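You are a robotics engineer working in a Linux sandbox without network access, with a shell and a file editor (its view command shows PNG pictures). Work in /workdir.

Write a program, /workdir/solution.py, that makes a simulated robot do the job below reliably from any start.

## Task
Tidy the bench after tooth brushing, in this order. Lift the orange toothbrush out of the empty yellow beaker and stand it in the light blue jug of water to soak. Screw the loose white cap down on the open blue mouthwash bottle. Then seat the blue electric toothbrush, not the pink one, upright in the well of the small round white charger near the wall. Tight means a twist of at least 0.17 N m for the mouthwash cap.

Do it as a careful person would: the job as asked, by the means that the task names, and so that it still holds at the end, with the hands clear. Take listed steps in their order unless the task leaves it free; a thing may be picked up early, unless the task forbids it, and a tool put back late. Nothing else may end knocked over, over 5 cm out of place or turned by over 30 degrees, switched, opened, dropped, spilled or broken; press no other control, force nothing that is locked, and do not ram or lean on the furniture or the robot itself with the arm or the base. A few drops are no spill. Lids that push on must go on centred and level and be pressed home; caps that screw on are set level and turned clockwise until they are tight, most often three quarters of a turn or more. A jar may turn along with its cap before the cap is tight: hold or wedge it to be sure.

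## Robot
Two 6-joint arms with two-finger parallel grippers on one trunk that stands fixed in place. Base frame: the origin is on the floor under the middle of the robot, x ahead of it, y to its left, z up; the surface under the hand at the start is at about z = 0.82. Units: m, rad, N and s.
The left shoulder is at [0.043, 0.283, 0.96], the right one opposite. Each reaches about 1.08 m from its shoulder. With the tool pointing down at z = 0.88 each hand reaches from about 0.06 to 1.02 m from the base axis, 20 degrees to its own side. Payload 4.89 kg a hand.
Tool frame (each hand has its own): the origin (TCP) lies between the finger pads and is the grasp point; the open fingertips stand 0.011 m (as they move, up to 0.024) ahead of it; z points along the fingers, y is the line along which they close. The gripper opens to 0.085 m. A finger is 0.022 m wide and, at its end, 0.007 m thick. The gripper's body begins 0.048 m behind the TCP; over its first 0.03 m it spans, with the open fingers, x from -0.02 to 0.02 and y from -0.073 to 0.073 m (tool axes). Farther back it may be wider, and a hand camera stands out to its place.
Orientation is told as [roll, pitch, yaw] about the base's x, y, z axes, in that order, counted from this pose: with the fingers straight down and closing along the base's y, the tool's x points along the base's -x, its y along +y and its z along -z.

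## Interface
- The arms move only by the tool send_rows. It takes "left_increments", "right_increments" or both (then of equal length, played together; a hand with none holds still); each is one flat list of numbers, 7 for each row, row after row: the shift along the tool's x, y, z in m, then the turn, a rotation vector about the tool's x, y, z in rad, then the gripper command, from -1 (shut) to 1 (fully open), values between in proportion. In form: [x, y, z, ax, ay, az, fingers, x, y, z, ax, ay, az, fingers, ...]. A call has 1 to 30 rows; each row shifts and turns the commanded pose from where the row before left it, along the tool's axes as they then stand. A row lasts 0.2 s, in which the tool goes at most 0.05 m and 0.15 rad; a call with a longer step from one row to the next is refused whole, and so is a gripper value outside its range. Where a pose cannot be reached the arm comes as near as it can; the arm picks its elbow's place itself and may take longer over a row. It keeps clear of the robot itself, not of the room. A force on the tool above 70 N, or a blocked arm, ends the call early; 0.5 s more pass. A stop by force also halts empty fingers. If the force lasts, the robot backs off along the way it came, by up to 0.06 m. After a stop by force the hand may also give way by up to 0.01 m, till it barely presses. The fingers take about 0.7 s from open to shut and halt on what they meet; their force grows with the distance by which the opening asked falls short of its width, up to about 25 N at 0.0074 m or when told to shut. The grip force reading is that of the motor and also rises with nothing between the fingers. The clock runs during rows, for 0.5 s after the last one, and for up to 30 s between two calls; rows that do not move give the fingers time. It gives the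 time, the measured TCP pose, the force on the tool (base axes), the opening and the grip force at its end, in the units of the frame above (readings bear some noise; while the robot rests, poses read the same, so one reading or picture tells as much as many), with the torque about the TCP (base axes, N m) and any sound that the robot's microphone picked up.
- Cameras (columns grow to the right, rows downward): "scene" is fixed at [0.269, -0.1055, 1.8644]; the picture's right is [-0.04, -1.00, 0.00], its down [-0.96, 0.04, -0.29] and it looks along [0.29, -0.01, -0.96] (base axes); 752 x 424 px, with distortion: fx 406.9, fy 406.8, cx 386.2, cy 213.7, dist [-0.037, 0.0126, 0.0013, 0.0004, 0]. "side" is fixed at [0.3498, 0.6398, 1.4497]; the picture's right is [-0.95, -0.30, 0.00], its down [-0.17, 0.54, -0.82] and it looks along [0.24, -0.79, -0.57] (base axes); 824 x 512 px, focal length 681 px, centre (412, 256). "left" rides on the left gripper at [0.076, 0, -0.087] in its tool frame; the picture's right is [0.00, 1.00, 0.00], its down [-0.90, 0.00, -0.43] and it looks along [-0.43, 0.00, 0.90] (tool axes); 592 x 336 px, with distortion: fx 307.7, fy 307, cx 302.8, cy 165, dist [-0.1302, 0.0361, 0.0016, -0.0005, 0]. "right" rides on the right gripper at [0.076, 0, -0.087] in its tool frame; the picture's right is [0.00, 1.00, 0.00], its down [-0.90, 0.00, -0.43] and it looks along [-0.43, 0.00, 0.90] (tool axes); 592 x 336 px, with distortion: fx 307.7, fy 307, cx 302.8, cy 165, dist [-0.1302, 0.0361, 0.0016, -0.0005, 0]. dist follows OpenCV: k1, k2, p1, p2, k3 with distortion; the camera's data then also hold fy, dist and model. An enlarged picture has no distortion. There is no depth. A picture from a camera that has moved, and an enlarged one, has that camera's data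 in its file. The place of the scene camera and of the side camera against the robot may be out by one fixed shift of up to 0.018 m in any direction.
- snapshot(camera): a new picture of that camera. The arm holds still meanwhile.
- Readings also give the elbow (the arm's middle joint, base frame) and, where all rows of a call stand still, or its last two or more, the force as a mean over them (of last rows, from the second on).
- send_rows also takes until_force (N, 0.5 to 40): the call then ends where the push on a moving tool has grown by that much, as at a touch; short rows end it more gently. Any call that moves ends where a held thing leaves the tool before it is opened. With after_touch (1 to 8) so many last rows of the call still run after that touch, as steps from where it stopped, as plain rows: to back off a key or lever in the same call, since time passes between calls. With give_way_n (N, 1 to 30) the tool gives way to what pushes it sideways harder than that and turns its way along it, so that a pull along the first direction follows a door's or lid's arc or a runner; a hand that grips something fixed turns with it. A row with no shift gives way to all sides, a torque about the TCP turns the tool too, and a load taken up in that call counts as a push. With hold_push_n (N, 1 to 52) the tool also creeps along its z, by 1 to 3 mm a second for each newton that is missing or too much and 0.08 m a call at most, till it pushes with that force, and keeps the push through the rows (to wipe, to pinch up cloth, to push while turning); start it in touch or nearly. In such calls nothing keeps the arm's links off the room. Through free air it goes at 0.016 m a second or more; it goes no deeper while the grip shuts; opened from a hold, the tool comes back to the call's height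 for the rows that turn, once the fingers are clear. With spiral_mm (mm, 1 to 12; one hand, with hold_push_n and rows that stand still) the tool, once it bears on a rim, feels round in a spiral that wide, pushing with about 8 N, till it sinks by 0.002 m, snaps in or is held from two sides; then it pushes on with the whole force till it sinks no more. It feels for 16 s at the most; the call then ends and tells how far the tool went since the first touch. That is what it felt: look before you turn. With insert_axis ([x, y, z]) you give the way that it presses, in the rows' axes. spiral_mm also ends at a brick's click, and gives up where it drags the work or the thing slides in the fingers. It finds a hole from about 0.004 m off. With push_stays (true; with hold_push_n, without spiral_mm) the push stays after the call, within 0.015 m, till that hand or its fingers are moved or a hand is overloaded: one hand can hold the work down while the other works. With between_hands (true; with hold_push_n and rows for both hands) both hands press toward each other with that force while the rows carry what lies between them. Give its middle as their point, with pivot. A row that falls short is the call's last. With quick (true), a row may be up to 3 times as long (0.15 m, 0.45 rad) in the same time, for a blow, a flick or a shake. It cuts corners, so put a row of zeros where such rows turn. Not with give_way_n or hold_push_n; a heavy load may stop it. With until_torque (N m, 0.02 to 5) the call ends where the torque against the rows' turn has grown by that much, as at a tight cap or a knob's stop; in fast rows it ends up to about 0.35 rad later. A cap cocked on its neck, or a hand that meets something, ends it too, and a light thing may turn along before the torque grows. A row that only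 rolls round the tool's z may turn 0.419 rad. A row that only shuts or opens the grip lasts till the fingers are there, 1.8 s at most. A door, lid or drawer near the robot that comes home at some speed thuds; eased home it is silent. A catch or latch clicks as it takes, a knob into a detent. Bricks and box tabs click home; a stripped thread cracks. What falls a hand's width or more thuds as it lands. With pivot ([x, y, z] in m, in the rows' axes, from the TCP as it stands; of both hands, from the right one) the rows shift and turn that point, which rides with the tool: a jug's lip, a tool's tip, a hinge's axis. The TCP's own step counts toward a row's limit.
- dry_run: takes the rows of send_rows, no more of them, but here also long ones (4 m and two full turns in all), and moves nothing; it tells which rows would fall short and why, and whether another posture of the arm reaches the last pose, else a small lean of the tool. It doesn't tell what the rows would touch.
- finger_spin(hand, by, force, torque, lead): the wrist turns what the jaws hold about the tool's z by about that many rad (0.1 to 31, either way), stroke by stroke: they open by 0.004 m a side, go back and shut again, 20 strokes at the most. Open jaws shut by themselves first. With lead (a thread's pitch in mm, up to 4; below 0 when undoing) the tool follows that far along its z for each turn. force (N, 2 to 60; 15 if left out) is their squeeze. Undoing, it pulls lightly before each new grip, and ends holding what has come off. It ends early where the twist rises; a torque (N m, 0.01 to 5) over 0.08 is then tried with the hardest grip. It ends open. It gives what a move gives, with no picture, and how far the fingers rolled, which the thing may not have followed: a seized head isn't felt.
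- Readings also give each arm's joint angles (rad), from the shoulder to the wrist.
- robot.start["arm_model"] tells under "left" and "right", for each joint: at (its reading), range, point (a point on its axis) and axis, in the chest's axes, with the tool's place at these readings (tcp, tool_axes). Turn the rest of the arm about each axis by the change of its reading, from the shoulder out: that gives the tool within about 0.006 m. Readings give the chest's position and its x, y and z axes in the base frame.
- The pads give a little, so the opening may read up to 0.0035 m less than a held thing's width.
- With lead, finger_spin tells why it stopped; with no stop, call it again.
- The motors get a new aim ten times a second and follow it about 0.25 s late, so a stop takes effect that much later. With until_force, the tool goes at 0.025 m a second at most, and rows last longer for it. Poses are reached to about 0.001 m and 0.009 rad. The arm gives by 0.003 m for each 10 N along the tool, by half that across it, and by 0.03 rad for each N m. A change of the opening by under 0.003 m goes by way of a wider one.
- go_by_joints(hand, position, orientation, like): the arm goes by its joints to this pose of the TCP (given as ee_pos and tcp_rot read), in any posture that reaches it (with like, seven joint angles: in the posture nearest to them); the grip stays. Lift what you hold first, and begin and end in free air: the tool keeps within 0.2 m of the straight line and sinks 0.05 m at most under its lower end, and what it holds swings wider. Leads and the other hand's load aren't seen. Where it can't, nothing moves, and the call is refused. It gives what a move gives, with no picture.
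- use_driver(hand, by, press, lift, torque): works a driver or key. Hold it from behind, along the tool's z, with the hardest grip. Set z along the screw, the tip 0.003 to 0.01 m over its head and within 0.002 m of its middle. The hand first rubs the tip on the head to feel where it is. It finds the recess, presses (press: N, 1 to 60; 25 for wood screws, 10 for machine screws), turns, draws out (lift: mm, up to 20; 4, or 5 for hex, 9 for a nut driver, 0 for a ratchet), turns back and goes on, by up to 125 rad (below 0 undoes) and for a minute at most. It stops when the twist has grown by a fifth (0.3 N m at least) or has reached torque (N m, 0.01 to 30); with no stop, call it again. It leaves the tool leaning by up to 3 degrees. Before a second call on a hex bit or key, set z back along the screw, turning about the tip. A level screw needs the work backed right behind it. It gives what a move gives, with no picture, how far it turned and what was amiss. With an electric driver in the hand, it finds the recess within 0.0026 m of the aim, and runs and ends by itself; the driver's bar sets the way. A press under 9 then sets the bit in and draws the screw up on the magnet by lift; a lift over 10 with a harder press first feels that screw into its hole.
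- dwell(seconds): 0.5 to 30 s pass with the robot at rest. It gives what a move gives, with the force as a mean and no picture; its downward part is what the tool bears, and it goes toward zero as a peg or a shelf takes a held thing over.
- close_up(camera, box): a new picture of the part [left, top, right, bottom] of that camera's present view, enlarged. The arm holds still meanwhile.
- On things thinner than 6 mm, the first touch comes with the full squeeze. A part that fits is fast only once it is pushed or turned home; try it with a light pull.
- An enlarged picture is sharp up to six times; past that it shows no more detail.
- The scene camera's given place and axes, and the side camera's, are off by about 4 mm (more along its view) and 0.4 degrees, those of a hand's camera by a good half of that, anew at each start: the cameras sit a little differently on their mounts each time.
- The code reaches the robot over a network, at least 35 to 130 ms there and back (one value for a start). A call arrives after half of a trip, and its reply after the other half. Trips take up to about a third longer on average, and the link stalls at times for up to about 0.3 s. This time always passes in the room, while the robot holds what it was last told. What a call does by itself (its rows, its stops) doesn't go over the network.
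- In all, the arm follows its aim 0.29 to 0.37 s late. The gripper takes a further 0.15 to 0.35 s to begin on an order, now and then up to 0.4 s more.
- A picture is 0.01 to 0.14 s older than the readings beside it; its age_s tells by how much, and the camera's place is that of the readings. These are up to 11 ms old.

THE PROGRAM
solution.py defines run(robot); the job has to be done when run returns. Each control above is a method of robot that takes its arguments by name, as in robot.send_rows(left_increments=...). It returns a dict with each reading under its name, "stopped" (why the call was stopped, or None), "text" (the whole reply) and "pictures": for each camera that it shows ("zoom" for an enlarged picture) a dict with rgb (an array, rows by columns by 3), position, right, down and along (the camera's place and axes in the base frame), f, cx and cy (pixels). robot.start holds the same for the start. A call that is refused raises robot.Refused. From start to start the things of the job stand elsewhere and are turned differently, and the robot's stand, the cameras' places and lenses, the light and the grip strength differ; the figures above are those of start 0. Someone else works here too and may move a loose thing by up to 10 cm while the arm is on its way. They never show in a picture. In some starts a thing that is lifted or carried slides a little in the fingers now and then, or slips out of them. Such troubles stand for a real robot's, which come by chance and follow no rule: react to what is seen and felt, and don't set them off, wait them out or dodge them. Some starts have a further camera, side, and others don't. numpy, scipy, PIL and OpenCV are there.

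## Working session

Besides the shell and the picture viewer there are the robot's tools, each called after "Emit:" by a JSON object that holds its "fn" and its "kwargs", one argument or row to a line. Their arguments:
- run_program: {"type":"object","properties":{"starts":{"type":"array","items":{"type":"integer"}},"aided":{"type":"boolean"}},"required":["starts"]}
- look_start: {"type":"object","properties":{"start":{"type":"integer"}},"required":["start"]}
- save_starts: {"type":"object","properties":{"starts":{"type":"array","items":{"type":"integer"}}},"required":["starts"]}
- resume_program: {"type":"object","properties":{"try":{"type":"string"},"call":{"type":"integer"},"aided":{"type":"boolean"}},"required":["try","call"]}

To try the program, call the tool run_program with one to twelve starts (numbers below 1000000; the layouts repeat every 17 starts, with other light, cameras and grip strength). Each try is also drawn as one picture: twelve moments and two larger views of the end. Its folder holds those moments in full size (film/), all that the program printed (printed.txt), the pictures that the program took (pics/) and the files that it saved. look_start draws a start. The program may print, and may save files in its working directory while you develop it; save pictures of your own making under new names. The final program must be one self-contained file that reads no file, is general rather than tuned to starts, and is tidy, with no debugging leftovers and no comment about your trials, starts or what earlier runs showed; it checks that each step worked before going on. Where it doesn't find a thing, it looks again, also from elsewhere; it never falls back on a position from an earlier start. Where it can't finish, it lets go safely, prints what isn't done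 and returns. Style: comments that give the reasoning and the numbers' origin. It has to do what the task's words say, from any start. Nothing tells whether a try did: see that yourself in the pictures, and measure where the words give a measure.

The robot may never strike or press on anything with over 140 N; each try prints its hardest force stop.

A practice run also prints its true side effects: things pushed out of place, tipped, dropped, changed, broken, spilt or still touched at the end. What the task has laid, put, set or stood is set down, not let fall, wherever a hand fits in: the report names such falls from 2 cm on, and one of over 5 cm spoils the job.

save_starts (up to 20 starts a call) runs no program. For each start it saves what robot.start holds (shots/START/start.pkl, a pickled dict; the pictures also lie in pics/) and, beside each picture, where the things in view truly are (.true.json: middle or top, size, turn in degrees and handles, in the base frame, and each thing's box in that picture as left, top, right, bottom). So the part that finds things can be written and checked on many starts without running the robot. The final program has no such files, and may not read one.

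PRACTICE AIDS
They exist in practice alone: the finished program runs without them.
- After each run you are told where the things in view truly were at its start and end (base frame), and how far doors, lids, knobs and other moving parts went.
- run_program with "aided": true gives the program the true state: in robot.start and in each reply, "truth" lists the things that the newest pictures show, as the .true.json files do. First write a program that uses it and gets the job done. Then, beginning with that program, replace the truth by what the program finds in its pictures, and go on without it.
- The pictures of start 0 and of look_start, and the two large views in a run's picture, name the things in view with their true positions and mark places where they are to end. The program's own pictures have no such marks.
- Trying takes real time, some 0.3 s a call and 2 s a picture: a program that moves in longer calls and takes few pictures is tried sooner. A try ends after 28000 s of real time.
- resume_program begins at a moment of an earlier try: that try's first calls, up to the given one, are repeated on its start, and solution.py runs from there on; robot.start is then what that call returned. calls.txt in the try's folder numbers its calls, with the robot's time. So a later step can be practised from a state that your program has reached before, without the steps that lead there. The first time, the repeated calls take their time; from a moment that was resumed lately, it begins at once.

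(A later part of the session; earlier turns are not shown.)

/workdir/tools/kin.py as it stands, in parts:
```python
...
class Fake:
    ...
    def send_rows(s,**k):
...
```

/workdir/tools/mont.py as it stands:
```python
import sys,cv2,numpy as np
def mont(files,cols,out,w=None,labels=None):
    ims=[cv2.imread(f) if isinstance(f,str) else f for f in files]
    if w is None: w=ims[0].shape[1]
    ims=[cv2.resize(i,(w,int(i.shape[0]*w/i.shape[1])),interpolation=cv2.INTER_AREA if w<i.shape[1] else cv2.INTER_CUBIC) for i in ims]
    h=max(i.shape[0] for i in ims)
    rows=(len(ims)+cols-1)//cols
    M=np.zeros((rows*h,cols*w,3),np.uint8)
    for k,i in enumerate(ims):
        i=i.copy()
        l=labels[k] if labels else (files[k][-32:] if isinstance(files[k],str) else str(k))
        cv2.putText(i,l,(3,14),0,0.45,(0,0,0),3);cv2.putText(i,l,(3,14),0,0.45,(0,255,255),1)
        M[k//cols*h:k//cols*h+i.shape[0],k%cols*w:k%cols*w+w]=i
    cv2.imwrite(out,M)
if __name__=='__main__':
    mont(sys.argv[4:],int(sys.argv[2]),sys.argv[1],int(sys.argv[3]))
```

Emit:
{"fn": "run_program", "kwargs": {
  "starts": [515,513],
  "aided": true
}}

```text
start 515: the program ran to its end; ended at 472 s after 349 calls; force stops 0; side effects: none; picture: runs/040_start515/film.png
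truly, at the start (base frame, m): toothbrush middle [0.5, -0.072, 0.918], turned -90.0 degrees; mouthwash bottle middle [0.648, 0.367, 0.874], turned 0.0 degrees; electric toothbrush middle [0.77, 0.2, 0.941], turned -90.0 degrees; toothbrush charger well top [0.905, 0.176, 0.834], turned 143.0 degrees; mouthwash cap middle [0.655, 0.22, 0.982], turned -90.0 degrees; hand soap pump middle [0.654, 0.1, 0.975], slid to -0.0 (shut 0.0, open 0.012); mouthwash bottle middle [0.655, 0.22, 0.904], turned -90.0 degrees; beaker middle [0.5, -0.07, 0.865], turned -90.0 degrees; toothbrush key middle [0.753, 0.2, 0.92], slid to -0.0 (shut 0.0, open 0.003); nail polish cap middle [0.65, -0.05, 0.858], turned -90.0 degrees; hand soap bottle middle [0.665, 0.1, 0.886], turned -90.0 degrees; mouthwash cap middle [0.47, 0.08, 0.829], turned -90.0 degrees; nail polish bottle middle [0.65, -0.05, 0.837], turned -90.0 degrees; electric toothbrush middle [0.77, 0.135, 0.941], turned -90.0 degrees; wax pot middle [0.69, -0.222, 0.864], turned -110.0 degrees; gel nail tip middle [0.74, -0.033, 0.849], turned -90.0 degrees
truly, at the end (base frame, m): toothbrush middle [0.52, -0.415, 0.909], turned -144.0 degrees; mouthwash bottle middle [0.647, 0.367, 0.874], turned 0.0 degrees; electric toothbrush middle [0.905, 0.177, 0.955], turned -31.0 degrees; toothbrush charger well top [0.905, 0.176, 0.834], turned 143.0 degrees; water jug middle [0.496, -0.413, 0.895], turned 170.0 degrees
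truly, parts that move: hand soap pump slides from 0 (shut) to 12 (open) mm: -0 at the start, -0 to -0 on the way, -0 at the end; toothbrush key slides from 0 (shut) to 3 (open) mm: -0 at the start, -0 to -0 on the way, -0 at the end; sun cream flip lid turns from 0 (shut) to 150 (open) degrees: -0 at the start, -0 to -0 on the way, -0 at the end; hand cream flip lid turns from 0 (shut) to 150 (open) degrees: -0 at the start, -0 to -0 on the way, -0 at the end; nail lamp key slides from 0 (shut) to 3 (open) mm: -0 at the start, -0 to -0 on the way, -0 at the end; makeup mirror head turns from 0 (shut) to 35 (open) degrees: -0 at the start, -0 to -0 on the way, -0 at the end; wax warmer dial turns from 0 (shut) to 180 (open) degrees: 0 at the start, 0 to 0 on the way, 0 at the end; straightener arm turns from -9 (shut) to 0 (open) degrees: -9 at the start, -9 to -9 on the way, -9 at the end
DONE soak_brush 182.6 21
The cap is tight: it bore a twist of 0.28 N m.
  SLID bottle [ 3.3 -0.9 -2.1] t 337.6 w 0.0432 ([0.547, 0.268, 0.875], 0.0, 0)
DONE cap_bottle 360.6 27
  SLID electric toothbrush [4.  0.8 2.5] t 429.5 w 0.0258 ([0.903, 0.176, 1.049], -31.0, 0)
DONE dock_brush 459.0 32
The bench is tidy.

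start 513: the program ran to its end; ended at 649 s after 504 calls; force stops 0; side effects: none; picture: runs/040_start513/film.png
truly, at the start (base frame, m): toothbrush middle [0.4, -0.072, 0.918], turned -90.0 degrees; mouthwash bottle middle [0.254, 0.132, 0.874], turned 116.0 degrees; electric toothbrush middle [0.67, 0.2, 0.941], turned -90.0 degrees; toothbrush charger well top [0.87, 0.169, 0.834], turned -85.0 degrees; mouthwash cap middle [0.555, 0.22, 0.982], turned -90.0 degrees; nail polish cap middle [0.55, -0.05, 0.858], turned -90.0 degrees; hand soap pump middle [0.554, 0.1, 0.975], slid to -0.0 (shut 0.0, open 0.012); toothbrush key middle [0.653, 0.2, 0.92], slid to -0.0 (shut 0.0, open 0.003); wax pot middle [0.59, -0.222, 0.864], turned -110.0 degrees; mouthwash bottle middle [0.555, 0.22, 0.904], turned -90.0 degrees; nail polish bottle middle [0.55, -0.05, 0.837], turned -90.0 degrees; beaker middle [0.4, -0.07, 0.865], turned -90.0 degrees; gel nail tip middle [0.64, -0.033, 0.849], turned -90.0 degrees; toothbrush key middle [0.653, 0.135, 0.92], slid to -0.0 (shut 0.0, open 0.003); gel nail tip middle [0.64, -0.014, 0.849], turned -90.0 degrees; steamer nozzle middle [0.861, 0.305, 1.056], turned to -0.0 degrees (shut 0.0, open 45.0)
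truly, at the end (base frame, m): toothbrush middle [0.383, -0.381, 0.909], turned 10.0 degrees; mouthwash bottle middle [0.255, 0.132, 0.874], turned 116.0 degrees; electric toothbrush middle [0.871, 0.169, 0.955], turned -93.0 degrees; toothbrush charger well top [0.87, 0.169, 0.834], turned -85.0 degrees; water jug middle [0.375, -0.372, 0.895], turned 165.0 degrees; folded glasses middle [0.55, 0.57, 0.841], turned -85.0 degrees; towel tongs middle [0.522, -0.605, 0.828], turned -90.0 degrees; lipstick cap middle [0.54, -0.42, 0.871], turned -90.0 degrees; sprung arm of the tongs middle [0.549, -0.62, 0.828], turned to 12.0 degrees (shut 0.0, open 12.0); lipstick middle [0.54, -0.42, 0.853], turned -90.0 degrees
truly, parts that move: hand soap pump slides from 0 (shut) to 12 (open) mm: -0 at the start, -0 to -0 on the way, -0 at the end; toothbrush key slides from 0 (shut) to 3 (open) mm: -0 at the start, -0 to -0 on the way, -0 at the end; steamer nozzle turns from 0 (shut) to 45 (open) degrees: -0 at the start, -0 to -0 on the way, -0 at the end; wax warmer dial turns from 0 (shut) to 180 (open) degrees: 0 at the start, 0 to 0 on the way, 0 at the end; nail lamp key slides from 0 (shut) to 3 (open) mm: -0 at the start, -0 to -0 on the way, -0 at the end; sprung arm of the tongs turns from 0 (shut) to 12 (open) degrees: 12 at the start, 12 to 12 on the way, 12 at the end; sun cream flip lid turns from 0 (shut) to 150 (open) degrees: -0 at the start, -0 to -0 on the way, -0 at the end; baby oil flip cap turns from 0 (shut) to 150 (open) degrees: -0 at the start, -0 to -0 on the way, -0 at the end
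DONE soak_brush 200.0 22
The cap is tight: it bore a twist of 0.25 N m.
DONE cap_bottle 343.1 24
  SLID electric toothbrush [86.6  0.1 67. ] t 409.8 w 0.0111 ([0.786, 0.195, 0.943], -6.0, 1)
  SLID electric toothbrush [ 12.3   0.3 -17.2] t 411.5 w 0.0111 ([0.841, 0.177, 0.946], -6.0, 11)
Trouble in seating the electric toothbrush in its charger: the electric toothbrush is not to be seen at the ha
  SLID electric toothbrush [ 3.5 -0.3  3.4] t 594.0 w 0.0258 ([0.872, 0.169, 1.047], -93.0, 0)
DONE dock_brush 633.6 47
The bench is tidy.
```

```bash
cd /workdir; cat > solution.py <<'EOF'
import numpy as np
def run(robot):
    s = robot.start
    for k in ('left_ee_pos','left_tcp_rot','left_width','right_ee_pos','right_tcp_rot','right_width','right_ft_force'): print(k, s.get(k))
    for cam in ('right','left','scene'):
        r = robot.snapshot(camera=cam)
        for t in r.get('truth') or []:
            if 'mouthwash' in t['name'] and max(t.get('size',[0])) < .13: print(cam, {k: t[k] for k in t if k in ('name','centre','top','tilt','size')})
    r = robot.send_rows(right_increments=[0,0,0,0,0,0,-1]*3, hold_push_n=8, spiral_mm=4)
    print(r['text'][:900])
EOF
cd runs/039_start515/pics; python3 /workdir/tools/mont.py /workdir/out/m.png 4 380 $(ls *.png | awk -F_ '$1>=214 && $1<=260' | sort -n)
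```

```text
(no output)
```

View /workdir/out/m.png

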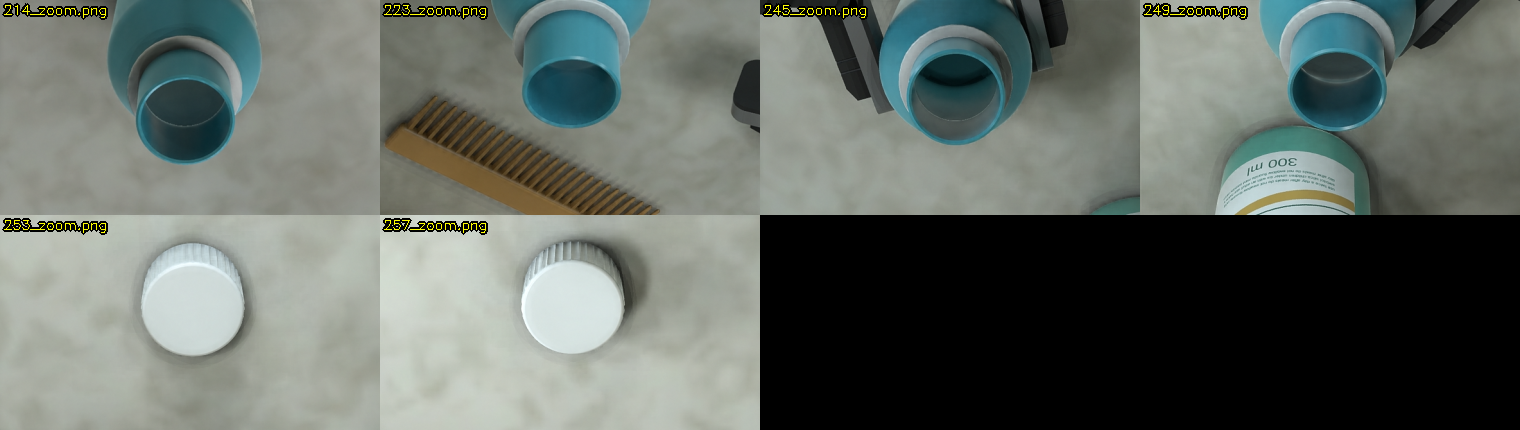

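Emit:
{"fn": "resume_program", "kwargs": {
  "try": "039_start515",
  "call": 262,
  "aided": true
}}

```text
start 515: the program ran to its end; ended at 325 s after 4 calls; force stops 0; side effects: cab bottle5 is still touched; cab bottle5/cap is still touched; picture: runs/041_start515/film.png
truly, at the start (base frame, m): toothbrush middle [0.5, -0.072, 0.918], turned -90.0 degrees; mouthwash bottle middle [0.648, 0.367, 0.874], turned 0.0 degrees; electric toothbrush middle [0.77, 0.2, 0.941], turned -90.0 degrees; toothbrush charger well top [0.905, 0.176, 0.834], turned 143.0 degrees; mouthwash cap middle [0.655, 0.22, 0.982], turned -90.0 degrees; hand soap pump middle [0.654, 0.1, 0.975], slid to -0.0 (shut 0.0, open 0.012); mouthwash bottle middle [0.655, 0.22, 0.904], turned -90.0 degrees; beaker middle [0.5, -0.07, 0.865], turned -90.0 degrees; toothbrush key middle [0.753, 0.2, 0.92], slid to -0.0 (shut 0.0, open 0.003); nail polish cap middle [0.65, -0.05, 0.858], turned -90.0 degrees; hand soap bottle middle [0.665, 0.1, 0.886], turned -90.0 degrees; mouthwash cap middle [0.47, 0.08, 0.829], turned -90.0 degrees; nail polish bottle middle [0.65, -0.05, 0.837], turned -90.0 degrees; electric toothbrush middle [0.77, 0.135, 0.941], turned -90.0 degrees; wax pot middle [0.69, -0.222, 0.864], turned -110.0 degrees; gel nail tip middle [0.74, -0.033, 0.849], turned -90.0 degrees
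truly, at the end (base frame, m): toothbrush middle [0.52, -0.414, 0.909], turned -145.0 degrees; mouthwash bottle middle [0.549, 0.266, 0.874], turned 1.0 degrees; electric toothbrush middle [0.77, 0.2, 0.941], turned -90.0 degrees; toothbrush charger well top [0.905, 0.176, 0.834], turned 143.0 degrees; mouthwash cap middle [0.55, 0.267, 0.926], turned -51.0 degrees; mouthwash cap middle [0.655, 0.22, 0.982], turned -90.0 degrees; mouthwash bottle middle [0.655, 0.22, 0.904], turned -90.0 degrees; hand soap pump middle [0.654, 0.1, 0.975], slid to -0.0 (shut 0.0, open 0.012); hand soap bottle middle [0.665, 0.1, 0.886], turned -90.0 degrees; electric toothbrush middle [0.77, 0.135, 0.941], turned -90.0 degrees; steamer switch middle [0.831, 0.31, 0.836], turned to -9.0 degrees (shut -9.0, open 9.0); comb middle [0.765, 0.46, 0.822], turned -82.0 degrees; gel nail tip middle [0.74, 0.043, 0.849], turned -90.0 degrees; folded glasses middle [0.65, 0.57, 0.841], turned -85.0 degrees; gel nail tip middle [0.74, 0.024, 0.849], turned -90.0 degrees; gel nail tip middle [0.74, 0.005, 0.849], turned -90.0 degrees
truly, parts that move: hand soap pump slides from 0 (shut) to 12 (open) mm: -0 at the start, -0 to -0 on the way, -0 at the end; toothbrush key slides from 0 (shut) to 3 (open) mm: -0 at the start, -0 to -0 on the way, -0 at the end; sun cream flip lid turns from 0 (shut) to 150 (open) degrees: -0 at the start, -0 to -0 on the way, -0 at the end; hand cream flip lid turns from 0 (shut) to 150 (open) degrees: -0 at the start, -0 to -0 on the way, -0 at the end; nail lamp key slides from 0 (shut) to 3 (open) mm: -0 at the start, -0 to -0 on the way, -0 at the end; makeup mirror head turns from 0 (shut) to 35 (open) degrees: -0 at the start, -0 to -0 on the way, -0 at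 the end; wax warmer dial turns from 0 (shut) to 180 (open) degrees: 0 at the start, 0 to 0 on the way, 0 at the end; straightener arm turns from -9 (shut) to 0 (open) degrees: -9 at the start, -9 to -9 on the way, -9 at the end
left_ee_pos [0.5405, 0.2738, 0.871]
left_tcp_rot [0.004, 1.22, 2.363]
left_width 0.0433
right_ee_pos [0.5485, 0.2654, 0.9514]
right_tcp_rot [-0.002, 0.002, -3.138]
right_width 0.0295
right_ft_force [-0.7, -0.7, 0.7]
right {'name': 'mouthwash bottle', 'centre': [0.549, 0.265, 0.874], 'size': [0.044, 0.044, 0.108], 'tilt': 0}
right {'name': 'mouthwash cap', 'centre': [0.549, 0.265, 0.926], 'size': [0.03, 0.03, 0.018], 'tilt': 0}
right {'name': 'mouthwash cap', 'centre': [0.655, 0.22, 0.982], 'size': [0.038, 0.038, 0.018], 'tilt': 0}
left {'name': 'mouthwash bottle', 'centre': [0.549, 0.265, 0.874], 'size': [0.044, 0.044, 0.108], 'tilt': 0}
left {'name': 'mouthwash cap', 'centre': [0.549, 0.265, 0.926], 'size': [0.03, 0.03, 0.018], 'tilt': 0}
left {'name': 'mouthwash cap', 'centre': [0.655, 0.22, 0.982], 'size': [0.038, 0.038, 0.018], 'tilt': 0}
scene {'name': 'mouthwash bottle', 'centre': [0.549, 0.265, 0.874], 'size': [0.044, 0.044, 0.108], 'tilt': 0}
scene {'name': 'mouthwash cap', 'centre': [0.549, 0.265, 0.926], 'size': [0.03, 0.03, 0.018], 'tilt': 0}
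scene {'name': 'mouthwash cap', 'centre': [0.655, 0.22, 0.982], 'size': [0.038, 0.038, 0.018], 'tilt': 0}
t: 325.4
left_ee_pos: [0.5407, 0.2745, 0.8711]
left_tcp_rot: [0.049, 1.213, 2.41]
left_ft_force: [4.9, 3.8, 2.1]
left_mean force: [0.1, 0.0, 0.49]
left_torque: [-0.18, 0.52, 0.1]
left_width: 0.0433
left_grip_force: 42.1
left_joint angles: [-0.476, 0.723, 0.0, 2.59, 3.997, 0.468, 2.33]
left_elbow: [0.3117, 0.5412, 1.2771]
right_ee_pos: [0.5496, 0.2676, 0.9518]
right_tcp_rot: [0.012, -0.004, 3.134]
right_ft_force: [-8.1, -5.8, 9.3]
right_mean force: [-0.7, -0.27, 7.93]
right_torque: [-0.24, 0.28, 0.03]
right_width: 0.0295
right_grip_force: 42.8
right_joint angles: [0.794, 0.948, 0.0, 0.66, 1.593, 1.576, -2.34]
right_elbow: [0.2976, -0.172, 1.2077]
right joints allow a turn about the tool's z of: [5.411, -0.698]
the right tool went since the first touch: [0.001, 0.0022, 0.0002]
chest position: [-0.0003, -0.0002, 0.96]
chest axes: [[1.0, 0.0, 0.0003], [0.0, 1.0, 0.0002], [-0.0003, -0.0002, 1
```

```bash
cd /workdir; ls; ls dev; wc -l dev/final_v3.py solution.py; cp dev/final_v3.py solution.py
```

```text
dev
m.png
m1.png
m2.png
out
pics
runs
shots
solution.py
start0
tools
core.py
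dbg.py
final_v1.py
final_v2.py
final_v3.py
kin.py
p1_motion.py
p1b_things.py
p2_vision.py
p3_sight.py
p4_job.py
x1.py
x2.py
x3.py
x4.py
x5.py
x6.py
x7.py
x8.py
x9.py
  1924 dev/final_v3.py
    10 solution.py
  1934 total
```

```bash
cd /workdir; cat dev/p4_job.py
```

```text
# ---------------------------------------------------------------------------
# The job
# ---------------------------------------------------------------------------
HOVER = 0.07            # a brush waits this far over a rim, so that its foot and the rim can be seen
JUG_DEPTH, WELL_DEPTH = 0.146, 0.026
BOTTLE_RADIUS = 0.022
CAP_WIDTHS = 0.025, 0.033
FLAT, SIDE = BENCH + 0.009, BENCH + CAP.radius           # the cap's middle as it stands or lies
TIP = deg(45)           # the hand tips the cap by pitching from this far one way to this far the other
OVER_CAP = 0.011        # the TCP over the cap's top: the pads then cover 13 of its 18 mm
# Side holds on the bottle as (height, pitch): camera underneath, or on top. Both
# keep the hand just off the bench and its pads below the bottle's shoulder.
HOLDS = ((BENCH + 0.053, deg(58)), (BENCH + 0.05, deg(-70)))
OPEN = 0.012            # the gap of an open place; with the fingertips at the bench none is much wider
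STROKE = 5              # steps of HEADINGS, 75 degrees: more would swing the hand into the other
PROOF = 0.2             # N m; the job asks for 0.17, and the wrists read to about 0.03
TIGHT = 0.23            # the twist at which a stroke ends, since it eases a little at rest


def side_holds(spot):
    """Each side hold from each heading. The bottle's axis lies 0.01 m ahead of the TCP, where the pads are."""
    return np.array([make_pose([*spot[:2], height] - 0.01 * np.sign(pitch) * heading(yaw), yaw, pitch)
                     for height, pitch in HOLDS for yaw in HEADINGS])


def top_grips(spot, top=CAP.height, yaws=HEADINGS):
    """The grip from above, at each yaw, on a cap whose top is at that height."""
    return np.array([make_pose([*spot[:2], top + OVER_CAP], yaw, 0) for yaw in yaws])


def swing(spot, height, yaw, first, last):
    """The hand pitches about the cap's middle. That lies just beyond the fingertips, so that they clear the bench."""
    return np.array([backed(make_pose([*spot[:2], height], yaw, pitch), fingertip(0) + 0.001)
                     for pitch in np.linspace(first, last, 10)])


def bottle_balls(spot):
    return beads([*spot[:2], BENCH + 0.01], [*spot[:2], MOUTH.height - 0.015], BOTTLE_RADIUS)


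def grip_angles(rod, line):
    """Of a thin brush that lies on the bench, slanting pads would catch only a corner."""
    return rod.angles if line.at(rod.grip)[2] > BENCH + 0.01 else (85, 75)


def brush_grips(line, along, angle, ahead):
    """Grips `along` from a brush's foot, the fingers at `angle` degrees to it and the brush `ahead` of the TCP."""
    # The fingers close square to the brush, with the camera on the side of its foot.
    dip = np.arcsin(-line.axis[2])
    pitch = deg(angle - 90) + dip
    yaws = deg(np.arange(-180, 180, 7.5)) if dip > deg(85) else [wrap(bearing(line.axis) + np.pi)]
    poses = np.array([backed(make_pose(line.at(along), yaw, pitch), ahead) for yaw in yaws])
    # On the bench, the pads' lowest corner must stay 2 mm above it.
    corner = poses[0, 2] - fingertip(0) * np.cos(pitch) - 0.011 * abs(np.sin(pitch))
    return raised(poses, max(0, BENCH + 0.002 - corner))


def placings(held, foot, lean, yaws):
    """Poses that bring a brush's foot to `foot`, leaning so far away from the hand; `held` is in the tool frame."""
    poses = np.array([make_pose(foot, yaw, np.arctan2(held.axis[0], held.axis[2]) - lean) for yaw in yaws])
    return shifted(poses, -tool_axes(poses) @ held.foot)


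class Job:
    def __init__(self, robot):
        self.link, self.room = Link(robot), Room()
        self.arms = left, right = Arm('left', self.link, self.room), Arm('right', self.link, self.room)
        left.other, right.other = right, left
        self.sight = Sight(self.link, self.room, self.arms)
        self.openings = {}      # for each hand that holds something, the opening that it came with
        self.put_back = {}      # and how it would put the thing back
        self.capped = False
        self.well = None        # where the well was last seen; a brush in it hides it

    # ----- gripping -----
    def take(self, arm, name, widths, load, put_back):
        """Shut the fingers, and check by their opening that they hold the thing."""
        self.openings[arm], self.put_back[arm] = arm.asked, functools.partial(put_back, arm, arm.pose)
        width = arm.set_fingers(0)
        if not widths[0] < width < widths[1]:
            self.release(arm)
            raise Trouble(f'the fingers shut to {width:.3f} m, so they missed the {name}')
        arm.bear(load)
        self.room.posts.pop(name, None)
        #DBG
        WATCH[arm] = [name, None]
        #END

    def release(self, arm):
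        """Open, and draw back along the fingers."""
        #DBG
        WATCH.pop(arm, None)
        #END
        arm.set_fingers(self.openings.pop(arm))
        arm.load = None
        arm.move(backed(arm.pose, 0.06), step=0.015)

    @staticmethod
    def set_down(arm, pose):
        """Lower what the hand holds till it bears: where it was taken or, with no way there, right here."""
        # A brush that has slid down to its head hangs 0.1 m lower, unless it already stands on something.
        hang = 0.1 if arm.width < arm.gauge - 0.005 else 0
        if arm.miss(pose) < 0.002 or hang and arm.feel_down(0.008, 2):
            return
        if hang:
            arm.rise()
            arm.bear(arm.carried(raised(arm.pose, -hang)[None])[0])
        arm.try_travel(raised(pose, hang + 0.06), narrow=0)
        arm.feel_down(arm.pose[2] - BENCH, 2)

    def recover(self):
        """Put back what the hands still hold, the last taken first, and lift them clear."""
        for arm in [*reversed(self.openings)]:
            if arm.width < 0.003:                       # it has slipped out
                arm.load = None
                del self.openings[arm]
            else:
                with reporting('Could not put it back'):
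                    self.put_back[arm]()
                with reporting('Could not draw back'):
                    self.release(arm)
        for arm in self.arms:
            with reporting('Could not rise'):
                arm.rise()

    def open_place(self, arm, name, gaps_at):
        """The nearest bare place where the hand has room, and the gap there for each of the HEADINGS."""
        for spot in sorted(self.sight.bare, key=lambda spot: apart(spot, arm.pose)):
            gaps = gaps_at(spot)
            if gaps.max() > OPEN:
                return spot, gaps
        raise Trouble(f'there is no open place to lay the {name} down')

    # ----- the two brushes -----
    def stances(self, arm, rod, disc, held, floor):
        """Poses that stand the brush on `floor`, and the gap at each; `held` is in the tool frame.

        The hand goes down there slowly and by touch, so it needs no allowance for the map's error.
        """
        poses = placings(held, floor, deg(rod.lean), deg(np.arange(-180, 180, 3)))
        hovering = raised(poses, disc.height + HOVER - floor[2])
        gaps = np.minimum(arm.entry_gaps(poses, rod.opening, (disc.name, rod.name, 'arm', 'load')),
                          arm.gaps(hovering, rod.opening, (rod.name, 'arm', 'load')))
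        return poses, gaps + NARROW

    def plan_grip(self, arm, rod, disc, line, floor):
        """The clearest grip on the brush from which it can also be stood on `floor`, or None."""
        best = 0, None
        # The brush best crosses the pads' middle, 0.008 m ahead of the TCP. A grip nearer
        # the fingertips, and then one nearer the brush's top too, needs less room but is less firm.
        holds = (rod.grip, 0.008, 1), (rod.grip, 0.013, 0.55), (rod.grip + 0.008, 0.013, 0.3)
        for (rank, angle), (along, ahead, merit) in itertools.product(enumerate(grip_angles(rod, line)), holds):
            poses = brush_grips(line, along, angle, ahead)
            gaps = arm.entry_gaps(poses, rod.opening, (rod.name,))
            grip = poses[np.argmax(gaps)]
            standing = self.stances(arm, rod, disc, line.seen_from(grip), floor)[1]
            gap = min(gaps.max(), standing.max(), ENOUGH)
            #DBG
            print('    grip', ahead, np.degrees(grip[3:]).round(), gaps.max().round(3), 'stand', standing.max().round(3))
            #END
            if gap > NARROW and gap * merit * 0.8 ** rank > best[0]:
                best = gap * merit * 0.8 ** rank, grip
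        return best[1]

    def pick_brush(self, arm, rod, line, grip):
        """Grip the brush and lift it clear; returns where it is in the tool frame."""
        arm.asked = rod.opening
        arm.travel(backed(grip, 0.06))
        if not self.sight.rod_stays(arm, rod, line):
            raise Trouble(f'the {rod.name} has been moved')
        arm.close_in(grip)
        if grip[2] < BENCH + 0.03:                      # on the bench, each millimetre of pad counts
            arm.feel_down(0.005, 1.5)
        self.take(arm, rod.name, (rod.radius / 2, 2 * rod.radius + 0.004), line.balls(rod), self.set_down)
        held = line.seen_from(arm.pose)
        arm.move(raised(grip, 0.06), step=0.012)
        return held

    def lay_out(self, arm, rod, line):
        """Take a brush wherever the hand gets at it, best near its middle, and lay it where it can be gripped well."""
        def layings(spot):
            level = np.pi / 2 * np.sign(held.axis[0])
            return placings(Line(held.at(along), held.axis), spot + rod.radius * UP, level, HEADINGS)

        def gaps_at(spot):
            poses = layings(spot)
            later = np.vstack([brush_grips(laid, rod.grip, grip_angles(rod, laid)[0], 0.008)
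                               for laid in map(held.placed, poses)])
            # The fingertips may reach 0.005 m past a thin brush; then it is they that touch down.
            return np.minimum(arm.entry_gaps(raised(poses, 0.005), rod.opening),
                              arm.entry_gaps(later, rod.opening, ('load',)))
        turned = Line(line.at(rod.length), -line.axis)      # for grips with the camera on the side of its top
        choices = [(along, grip) for along in np.arange(0.04, rod.grip + 0.01, 0.015) for angle in range(60, 121, 15)
                   for way in ((line, along), (turned, rod.length - along)) for grip in brush_grips(*way, angle, 0.013)]
        gaps = arm.entry_gaps(np.array([grip for _, grip in choices]), rod.opening, (rod.name,))
        if gaps.max() < NARROW:
            raise Trouble(f'there is no room to grip the {rod.name}')
        tolls = [0.1 * abs(along - rod.balance) + 0.01 * abs(grip[4]) for along, grip in choices]
        along, grip = choices[np.argmax(np.where(gaps >= NARROW, gaps.clip(max=ENOUGH) - tolls, -np.inf))]
        held = self.pick_brush(arm, rod, line, grip)
        spot, gaps = self.open_place(arm, rod.name, gaps_at)
        arm.travel_to_best(raised(layings(spot), 0.05), np.where(gaps > OPEN, gaps, -np.inf))
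        arm.feel_down(0.06, 2)
        line = held.placed(arm.pose)
        self.release(arm)
        self.sight.note_rod(rod, line)

    def stand_brush(self, arm, rod, line, disc, depth):
        """Take a brush and stand it `depth` below the rim of the jug or the charger; returns where it is left."""
        floor = self.sight.known(disc) - depth * UP
        grip = self.plan_grip(arm, rod, disc, line, floor)
        if grip is None and -line.axis[2] < np.cos(deg(20)):       # it has fallen into a narrow place
            self.lay_out(arm, rod, line)
            line = self.sight.rod(arm, rod)
            grip = self.plan_grip(arm, rod, disc, line, floor)
        if grip is None:
            raise Trouble(f'there is no room to take the {rod.name} to the {disc.name}')
        held = self.pick_brush(arm, rod, line, grip)
        waiting, measured = arm.pose, False
        for _ in range(8):
            poses, gaps = self.stances(arm, rod, disc, held, floor)
            # The other hand sees the brush best if the fingers close along the line toward that arm.
            facing = np.abs(tool_axes(poses)[:, :, 1] @ unit(arm.other.linkage.points[0] - floor))
            scores = gaps.clip(max=0.025) * (1 + 0.5 * facing - 0.1 * np.abs(wrap(poses[:, 3] - arm.pose[3])))
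            scores[gaps <= 0] = -np.inf
            above, best = raised(poses, depth + HOVER), np.argmax(scores)
            # After a large correction the brush is measured once more before it goes down.
            if not (measured and gaps[best] > 0 and arm.miss(above[best]) < disc.radius / 2):
                arm.travel_to_best(above, scores)
            elif self.lower_brush(arm, poses[best], depth):
                left_at = held.placed(arm.pose)
                self.room.posts[rod.name] = [(*floor[:2], disc.radius + 0.02 * bool(rod.lean), floor[2] + rod.length)]
                self.release(arm)
                return left_at
            # If things hide the rim from every side, the touch has to tell whether it is still there.
            measured = not self.sight.other_sees_moved(arm, disc)
            if measured:
                held = self.sight.rod_at_hand(arm, rod, held.placed(arm.pose)).seen_from(arm.pose)
                arm.bear(held.placed(arm.pose).balls(rod))
                as_found = placings(held, line.foot, np.arccos(-line.axis[2]), waiting[3:4])[0]
                self.put_back[arm] = functools.partial(self.set_down, arm, as_found)
            elif disc is WELL:                          # the one view that found it is enough only for the wide jug
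                arm.other.park()
                arm.travel(waiting)
                self.sight.disc(arm.other, disc)
            floor = self.sight.known(disc) - depth * UP
            arm.other.park()
        raise Trouble(f'the {rod.name} would not go into the {disc.name}')

    def lower_brush(self, arm, stance, depth):
        """Lower the brush till it stands; if it lands on anything but the floor, lift it again."""
        arm.settle(raised(stance, depth + HOVER - 0.02))
        stopped = arm.follow([raised(stance, min(depth + 0.01, 0.03))], step=0.005, until_force=3)
        stopped = stopped or arm.feel_down(arm.pose[2] - stance[2] + 0.018, 2.5)
        #DBG
        print('  short by', arm.pose[2] - stance[2], arm.read('ft_force'), arm.width)
        #END
        # The well's floor lies 0.026 m under its rim and 0.014 m over the bench; the limits are half way to each.
        if stopped and -0.007 < arm.pose[2] - stance[2] < 0.013:
            return True
        arm.move(raised(arm.pose, stance[2] + depth + HOVER - arm.pose[2]), step=0.012)
        return False

    def soak_brush(self):
        arm = self.sight.nearest_arm(JUG)
        arm.other.park()
        self.sight.disc(arm, JUG)
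        if not self.sight.rim_shows(arm, JUG, ORANGE):
            self.stand_brush(arm, ORANGE, self.sight.rod(arm, ORANGE), JUG, JUG_DEPTH)
            if not self.sight.rim_shows(arm, JUG, ORANGE):
                raise Trouble('the orange toothbrush does not show in the jug')

    def dock_brush(self):
< truncated lines 276-302 >
...ap in a stroke on the cap that begins there."""
        poses, skip = top_grips(spot, SHUT_CAP.height), ('bottle', 'cap', *skip)
        gaps = np.minimum(*(turner.gaps(raised(poses, by), 0.04, skip, **options) for by in (0, 0.06)))
        # A stroke must not cross the wrist's stop, where the last joint's angle jumps.
        roll = turner.linkage.solve(poses)[0][:, 5]
        return np.where(np.abs(roll - np.roll(roll, STROKE)) < np.pi,
                        np.min([np.roll(gaps, k) for k in range(STROKE + 1)], 0), -1)

    def plan_hold(self, mouth, cap):
        """Which hand holds the bottle, and where it brings it so that the other can pick and turn the cap.

        The plan with the widest least gap wins, a carry of 0.1 m costing as much as 5 mm
        of gap; most often none is needed. Returns the holder, its pose before and after
        the carry, and the yaw at which the strokes begin. A cap that is on the neck is given as None.
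        """
        grips, best = side_holds(mouth), (NARROW - 0.015, None)
        entries = {arm: arm.entry_gaps(grips, 0.07, ('bottle', 'arm')).clip(max=ENOUGH) for arm in self.arms}
        swings = np.abs(wrap(grips[:, None, 3] - grips[:, 3])) + 9 * (grips[:, None, 4] != grips[:, 4])
        shifts = np.array(list(itertools.product(np.arange(-10, 11) * 0.025, np.arange(-10, 11) * 0.025, [0])))
        for shift in sorted(shifts, key=np.linalg.norm):
            spot, toll = mouth + shift, 0.05 * np.linalg.norm(shift)
            # The bench reaches at least as far forward as the bottle and the bare places.
            if ENOUGH - toll <= best[0] or spot[0] < self.sight.bare[:, 0].min(initial=mouth[0]):
                continue
            path = self.room.gap(np.array([bottle_balls(p) for p in np.linspace(mouth, spot, 20)]), ('bottle', 'bench'))
            if path.min() < min(0.012, path[0] - 0.001):
                continue
            ends = side_holds(spot)
            for holder in self.arms:
                alone = min(entries[holder].max(), self.stroke_gaps(holder.other, spot, ('arm',)).max())
                if alone < max(NARROW, best[0] + toll):
                    continue
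                bounds = np.minimum.outer(entries[holder], holder.gaps(ends, 2 * BOTTLE_RADIUS, ('bottle', 'arm')))
                bounds = np.where(swings < deg(80), bounds.clip(max=alone), -1)
                # The holder's wrist is least in the way on the side away from the other arm.
                facing = tool_axes(ends)[:, :, 2] @ unit(holder.other.linkage.points[0] - spot)
                tolls = toll + 0.003 * swings + 0.004 * (0.3 - facing).clip(0)
                for i, j in zip(*np.unravel_index(np.argsort(tolls - bounds, None)[:12], bounds.shape)):
                    if bounds[i, j] < max(NARROW, best[0] + tolls[i, j] + 0.0005):
                        break
                    way = holder.linkage.unwound(np.array([grips[i], ends[j]]))
                    others = holder.body_at(tuple(ends[j]), 2 * BOTTLE_RADIUS)
                    strokes = self.stroke_gaps(holder.other, spot, other=others)
                    others = np.vstack([others, bottle_balls(spot) + [0, 0, 0, 0.006]])
                    picks = (strokes if cap is None else
                             holder.other.entry_gaps(top_grips(cap), 0.045, ('bottle', 'cap'), other=others))
                    gap = min(bounds[i, j], strokes.max(), picks.max(),
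                              holder.gaps(dense(way, 0.02, 0.15), 2 * BOTTLE_RADIUS, ('bottle', 'arm')).min())
                    if gap > NARROW and gap - tolls[i, j] > best[0]:
                        best = gap - tolls[i, j], (holder, way, HEADINGS[np.argmax(strokes)])
                        #DBG
                        print('    plan', holder.name, shift[:2], np.degrees(way[:, 3:]).ravel().round(), 'bound %.3f strokes %.3f picks %.3f gap %.3f' % (bounds[i, j], strokes.max(), picks.max(), gap))
                        #END
        if best[1] is None:
            raise Trouble('there is no room to hold the bottle and turn its cap')
        return best[1]

    def carry_bottle(self, holder, goal):
        """Along the bench, 4 mm above it: an open bottle must have nowhere to fall."""
        if holder.miss(goal) > 0.01:
            holder.other.park()
            holder.move(raised(holder.pose, 0.004), raised(goal, 0.004), step=0.01, swing=0.07)
            holder.feel_down(0.008, 2)
            # Let go for a moment, so that it stands flat on the bench whatever it did in the fingers.
            holder.set_fingers(0.055)
            holder.settle(goal)
            holder.set_fingers(0)

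    @staticmethod
    def over_cap(arm, grips, tolls=0):
        """Go to 0.06 m above the clearest of the grips, and return that one."""
        arm.asked = 0.045
        gaps = arm.entry_gaps(grips, arm.asked, ('cap',))
        scores = np.where(gaps > 0.002, gaps.clip(max=0.03) - tolls, -np.inf)
        return grips[arm.travel_to_best(raised(grips, 0.06), scores)]

    def take_cap(self, arm, grip):
        arm.close_in(grip)
        ball = [*grip[:2], grip[2] - OVER_CAP - 0.006, CAP.radius]
        self.take(arm, 'cap', CAP_WIDTHS, np.array([ball]), self.set_down)

    def lift_cap(self, arm, grip):
        self.take_cap(arm, grip)
        arm.move(raised(grip, 0.03), step=0.012)

    def tip_cap(self, arm, yaws, middles):
        """Take a fallen cap to an open place and tip it by a quarter turn for each height of its middle."""
        def gaps_at(spot):
            poses = np.vstack([swing(spot, FLAT, yaw, -TIP, TIP) for yaw in HEADINGS])
            return arm.gaps(poses, 0.045, ('load',)).reshape(len(HEADINGS), -1).min(1)
        self.lift_cap(arm, self.over_cap(arm, top_grips(self.sight.known(CAP), yaws=yaws)))
        place, gaps = self.open_place(arm, 'cap', gaps_at)
        scores = np.where(gaps > NARROW, gaps - 0.001 * np.abs(wrap(HEADINGS - arm.pose[3])), -np.inf)
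        yaw = HEADINGS[arm.travel_to_best(raised(top_grips(place), 0.03), scores)]
        arm.settle(raised(top_grips(place, yaws=[yaw])[0], 0.01))
        arm.feel_down(0.015, 2)
        self.put_back[arm] = functools.partial(arm.feel_down, 0.02, 2)
        for middle in middles:
            # On its side it can only roll toward a finger, and the next grip centres it again.
            arm.set_fingers(0.04)
            back = swing(place, middle, yaw, arm.pose[4], -TIP)
            arm.move(*back)
            arm.settle(back[-1])
            if not CAP_WIDTHS[0] < arm.set_fingers(0) < CAP_WIDTHS[1]:
                raise Trouble('the fingers missed the cap')
            over = swing(place, BENCH + 0.023, yaw, -TIP, TIP)
            arm.move(*over)
            arm.settle(over[-1])
            arm.feel_down(0.018, 2)
            #DBG
            print('  tipped', arm.width, truth('cap'), arm.to_tool(truth('cap')[0]) if truth('cap') else 0, arm.to_base([0, 0, .025]), np.degrees(yaw))
            #END
        self.release(arm)
        self.sight.note(CAP, np.array([*place[:2], CAP.height]))

    def right_cap(self):
        """A cap that has slipped out of the fingers can lie any way up; tip it onto its open end."""
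        arm = self.sight.nearest_arm(CAP)
        arm.other.park()
        if self.sight.known(CAP)[2] == ON_SIDE:
            yaw = self.sight.cap_axis(arm)
            self.tip_cap(arm, [yaw, wrap(yaw + np.pi)], (SIDE,))
        if self.sight.cap_is_hollow(arm):
            self.tip_cap(arm, HEADINGS, (FLAT, SIDE))
        return self.sight.disc(arm, CAP)

    def pick_cap(self, turner, first):
        tolls = 0.002 * np.abs(wrap(HEADINGS - first))
        for _ in range(4):
            grip = self.over_cap(turner, top_grips(self.sight.disc(turner, CAP)), tolls)
            if self.sight.disc_moved(turner, CAP, []) is False:
                return self.lift_cap(turner, grip)
            # Glare on the bench can drown the white cap's edge; it does so from one heading only.
            tolls = tolls + 0.02 * (np.abs(wrap(HEADINGS - grip[3])) < deg(40))
        raise Trouble('the cap is not where it was seen')

    #DBG
    def probe(self, arm, tag):
        self.sight.picture(arm, arm.to_base([0, 0, OVER_CAP]), 0.03); t = truth('cap')
        print('  cap', tag, t, t and arm.to_tool(t[0]), arm.width, truth('bottle'))

    #END
    def set_cap(self, turner, start):
        """Set the cap over the neck; `start` is the hand's pose on a cap that is screwed down."""
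        on_rim = raised(start, PERCHED_CAP.height - SHUT_CAP.height)
        turner.travel(raised(on_rim, 0.03))
        turner.move(raised(on_rim, 0.012))
        turner.settle(raised(on_rim, 0.012))
        #DBG
        self.probe(turner, 'over')
        #END
        turner.feel_down(0.03, 2.5)
        # The cap has under 1 mm of play on the neck, so it often lands on the rim, 11 mm above the thread.
        touch = turner.pose[2]
        if touch > on_rim[2] - 0.007:
            turner.send([np.zeros(6)] * 3, hold_push_n=8, spiral_mm=4)
        #DBG
        self.probe(turner, 'set'); print('  touch', touch - on_rim[2], 'sank', touch - turner.pose[2], turner.pose - start)
        #END
        if turner.pose[2] > max(touch, on_rim[2]) - 0.007 or turner.width < CAP_WIDTHS[0]:
            turner.move(raised(turner.pose, 0.03), step=0.012)
            raise Trouble('the cap would not go over the neck')

    def tighten(self, turner, start):
        """Turn the cap clockwise, stroke by stroke, till it bears the twist that makes it tight."""
        put_back, self.put_back[turner] = self.put_back[turner], lambda: None    # now it is best left on the neck
        start = make_pose([*turner.pose[:2], start[2]], *start[3:])
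        stroke = [[0, 0, 0, 0, 0, deg(7.5)]] * 2 * STROKE
        for _ in range(12):                             # 2.5 turns; the thread has about one
            stopped = turner.send(stroke, hold_push_n=5, until_torque=TIGHT)['stopped']
            if stopped:
                self.link.call('dwell', seconds=0.5)
            #DBG
            print('  stroke', np.degrees(wrap(start[3] - turner.pose[3])).round(), turner.pose[:3] - start[:3], turner.read('ft_force'), turner.read('torque')[2], turner.other.read('torque')[2])
            #END
            # What one wrist gives, the other takes.
            twist = abs(turner.read('torque')[2] - turner.other.read('torque')[2]) / 2
            if stopped and twist > PROOF:
                break
            # The hand creeps down as it pushes; each stroke begins no lower than on a shut cap.
            regrip = raised(start, max(turner.pose[2] - start[2], 0))
            turner.set_fingers(0.04)
            turner.move(regrip)
            turner.settle(regrip)
            if not CAP_WIDTHS[0] < turner.set_fingers(0) < CAP_WIDTHS[1]:
                raise Trouble('the cap is no longer on the neck')
        else:
            stopped = None
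        # A cap that has only jammed on the neck comes off at a light pull; one in its thread does not.
        #DBG
        z = turner.pose[2]
        #END
        fast = turner.follow([raised(turner.pose, 0.008)], step=0.001, until_force=5)
        #DBG
        print('  pull', turner.pose[2] - z, turner.read('ft_force'), turner.read('torque')[2], truth('cap'))
        #END
        if not fast:
            self.put_back[turner] = put_back
            turner.move(raised(turner.pose, 0.03), step=0.012)
            raise Trouble('the cap did not take the thread')
        if not stopped:
            raise Trouble('the cap does not get tight')
        print(f'The cap is tight: it bore a twist of {twist:.2f} N m.')

    def cap_bottle(self):
        if self.capped:
            return
        top, looker = self.sight.top, self.sight.nearest_arm(MOUTH)
        cap = self.right_cap() if top is MOUTH else None
        looker.other.park()
        mouth = self.sight.disc(looker, top)
        #DBG
        t0 = time.process_time()
        #END
        holder, (home, work), first = self.plan_hold(mouth, cap)
        turner = holder.other
        #DBG
        print('  hold', holder.name, home[:3], np.degrees(home[3:]), work[:3], np.degrees(work[3:]), 'first', np.degrees(first), 'time', round(time.process_time() - t0, 1))
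        #END
        turner.park()
        holder.asked = 0.07
        holder.travel(backed(home, 0.06))
        if self.sight.other_sees_moved(holder, top) is not False:
            raise Trouble('the bottle has been moved')
        turner.park()
        holder.close_in(home)
        self.take(holder, 'bottle', (0.039, 0.047), bottle_balls(mouth), self.carry_bottle)
        neck = holder.to_tool(mouth)
        self.carry_bottle(holder, work)
        self.sight.note(top, holder.to_base(neck))
        seen = self.sight.disc(turner, top)
        start = top_grips(seen, SHUT_CAP.height, [first])[0]
        if top is MOUTH:
            self.pick_cap(turner, first)
            self.set_cap(turner, start)
        else:
            self.take_cap(turner, self.over_cap(turner, top_grips(seen, seen[2], [first])))
        self.tighten(turner, start)
        self.capped = True
        self.release(turner)
        self.carry_bottle(holder, home)
        self.sight.note(top, holder.to_base(neck))
        self.release(holder)


@contextlib.contextmanager
def reporting(what):
    """Print a trouble instead of passing it on. A fit that a poor picture leaves without data counts as one."""
    try:
        yield
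    except (Trouble, ValueError) as trouble:
        print(f'{what}: {trouble}.')


def run(robot):
    #DBG
    import sys; stdout, sys.stdout = sys.stdout, open('dbg.txt', 'w', buffering=1)
    try:
        run_(robot)
    finally:
        dump(); sys.stdout = stdout
        print(''.join(l[:110].rstrip() + '\n' for l in open('dbg.txt') if l[0] != ' ' or l.startswith('  SLID')))


def run_(robot):
    #END
    job, surveyed, undone = Job(robot), False, []
    for step, aim in ((job.soak_brush, 'standing the orange toothbrush in the jug'),
                      (job.cap_bottle, 'screwing the cap down on the mouthwash bottle'),
                      (job.dock_brush, 'seating the electric toothbrush in its charger')):
        for _ in range(4):
            with reporting(f'Trouble in {aim}'):
                if not surveyed:
                    job.sight.survey()
                surveyed = False
                step()
                surveyed = True
                #DBG
                print('DONE', step.__name__, job.link.readings['t'], round(time.process_time()))
                #END
                break
            # Something may have been moved or dropped, so the next attempt begins with a new survey.
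            #DBG
            for a in job.arms: job.sight.picture(a)
            #END
            job.recover()
        else:
            undone.append(aim)
    for arm in job.arms:
        with reporting('Could not park'):
            arm.park()
    print('Not done: ' + '; '.join(undone) + '.' if undone else 'The bench is tidy.')
```

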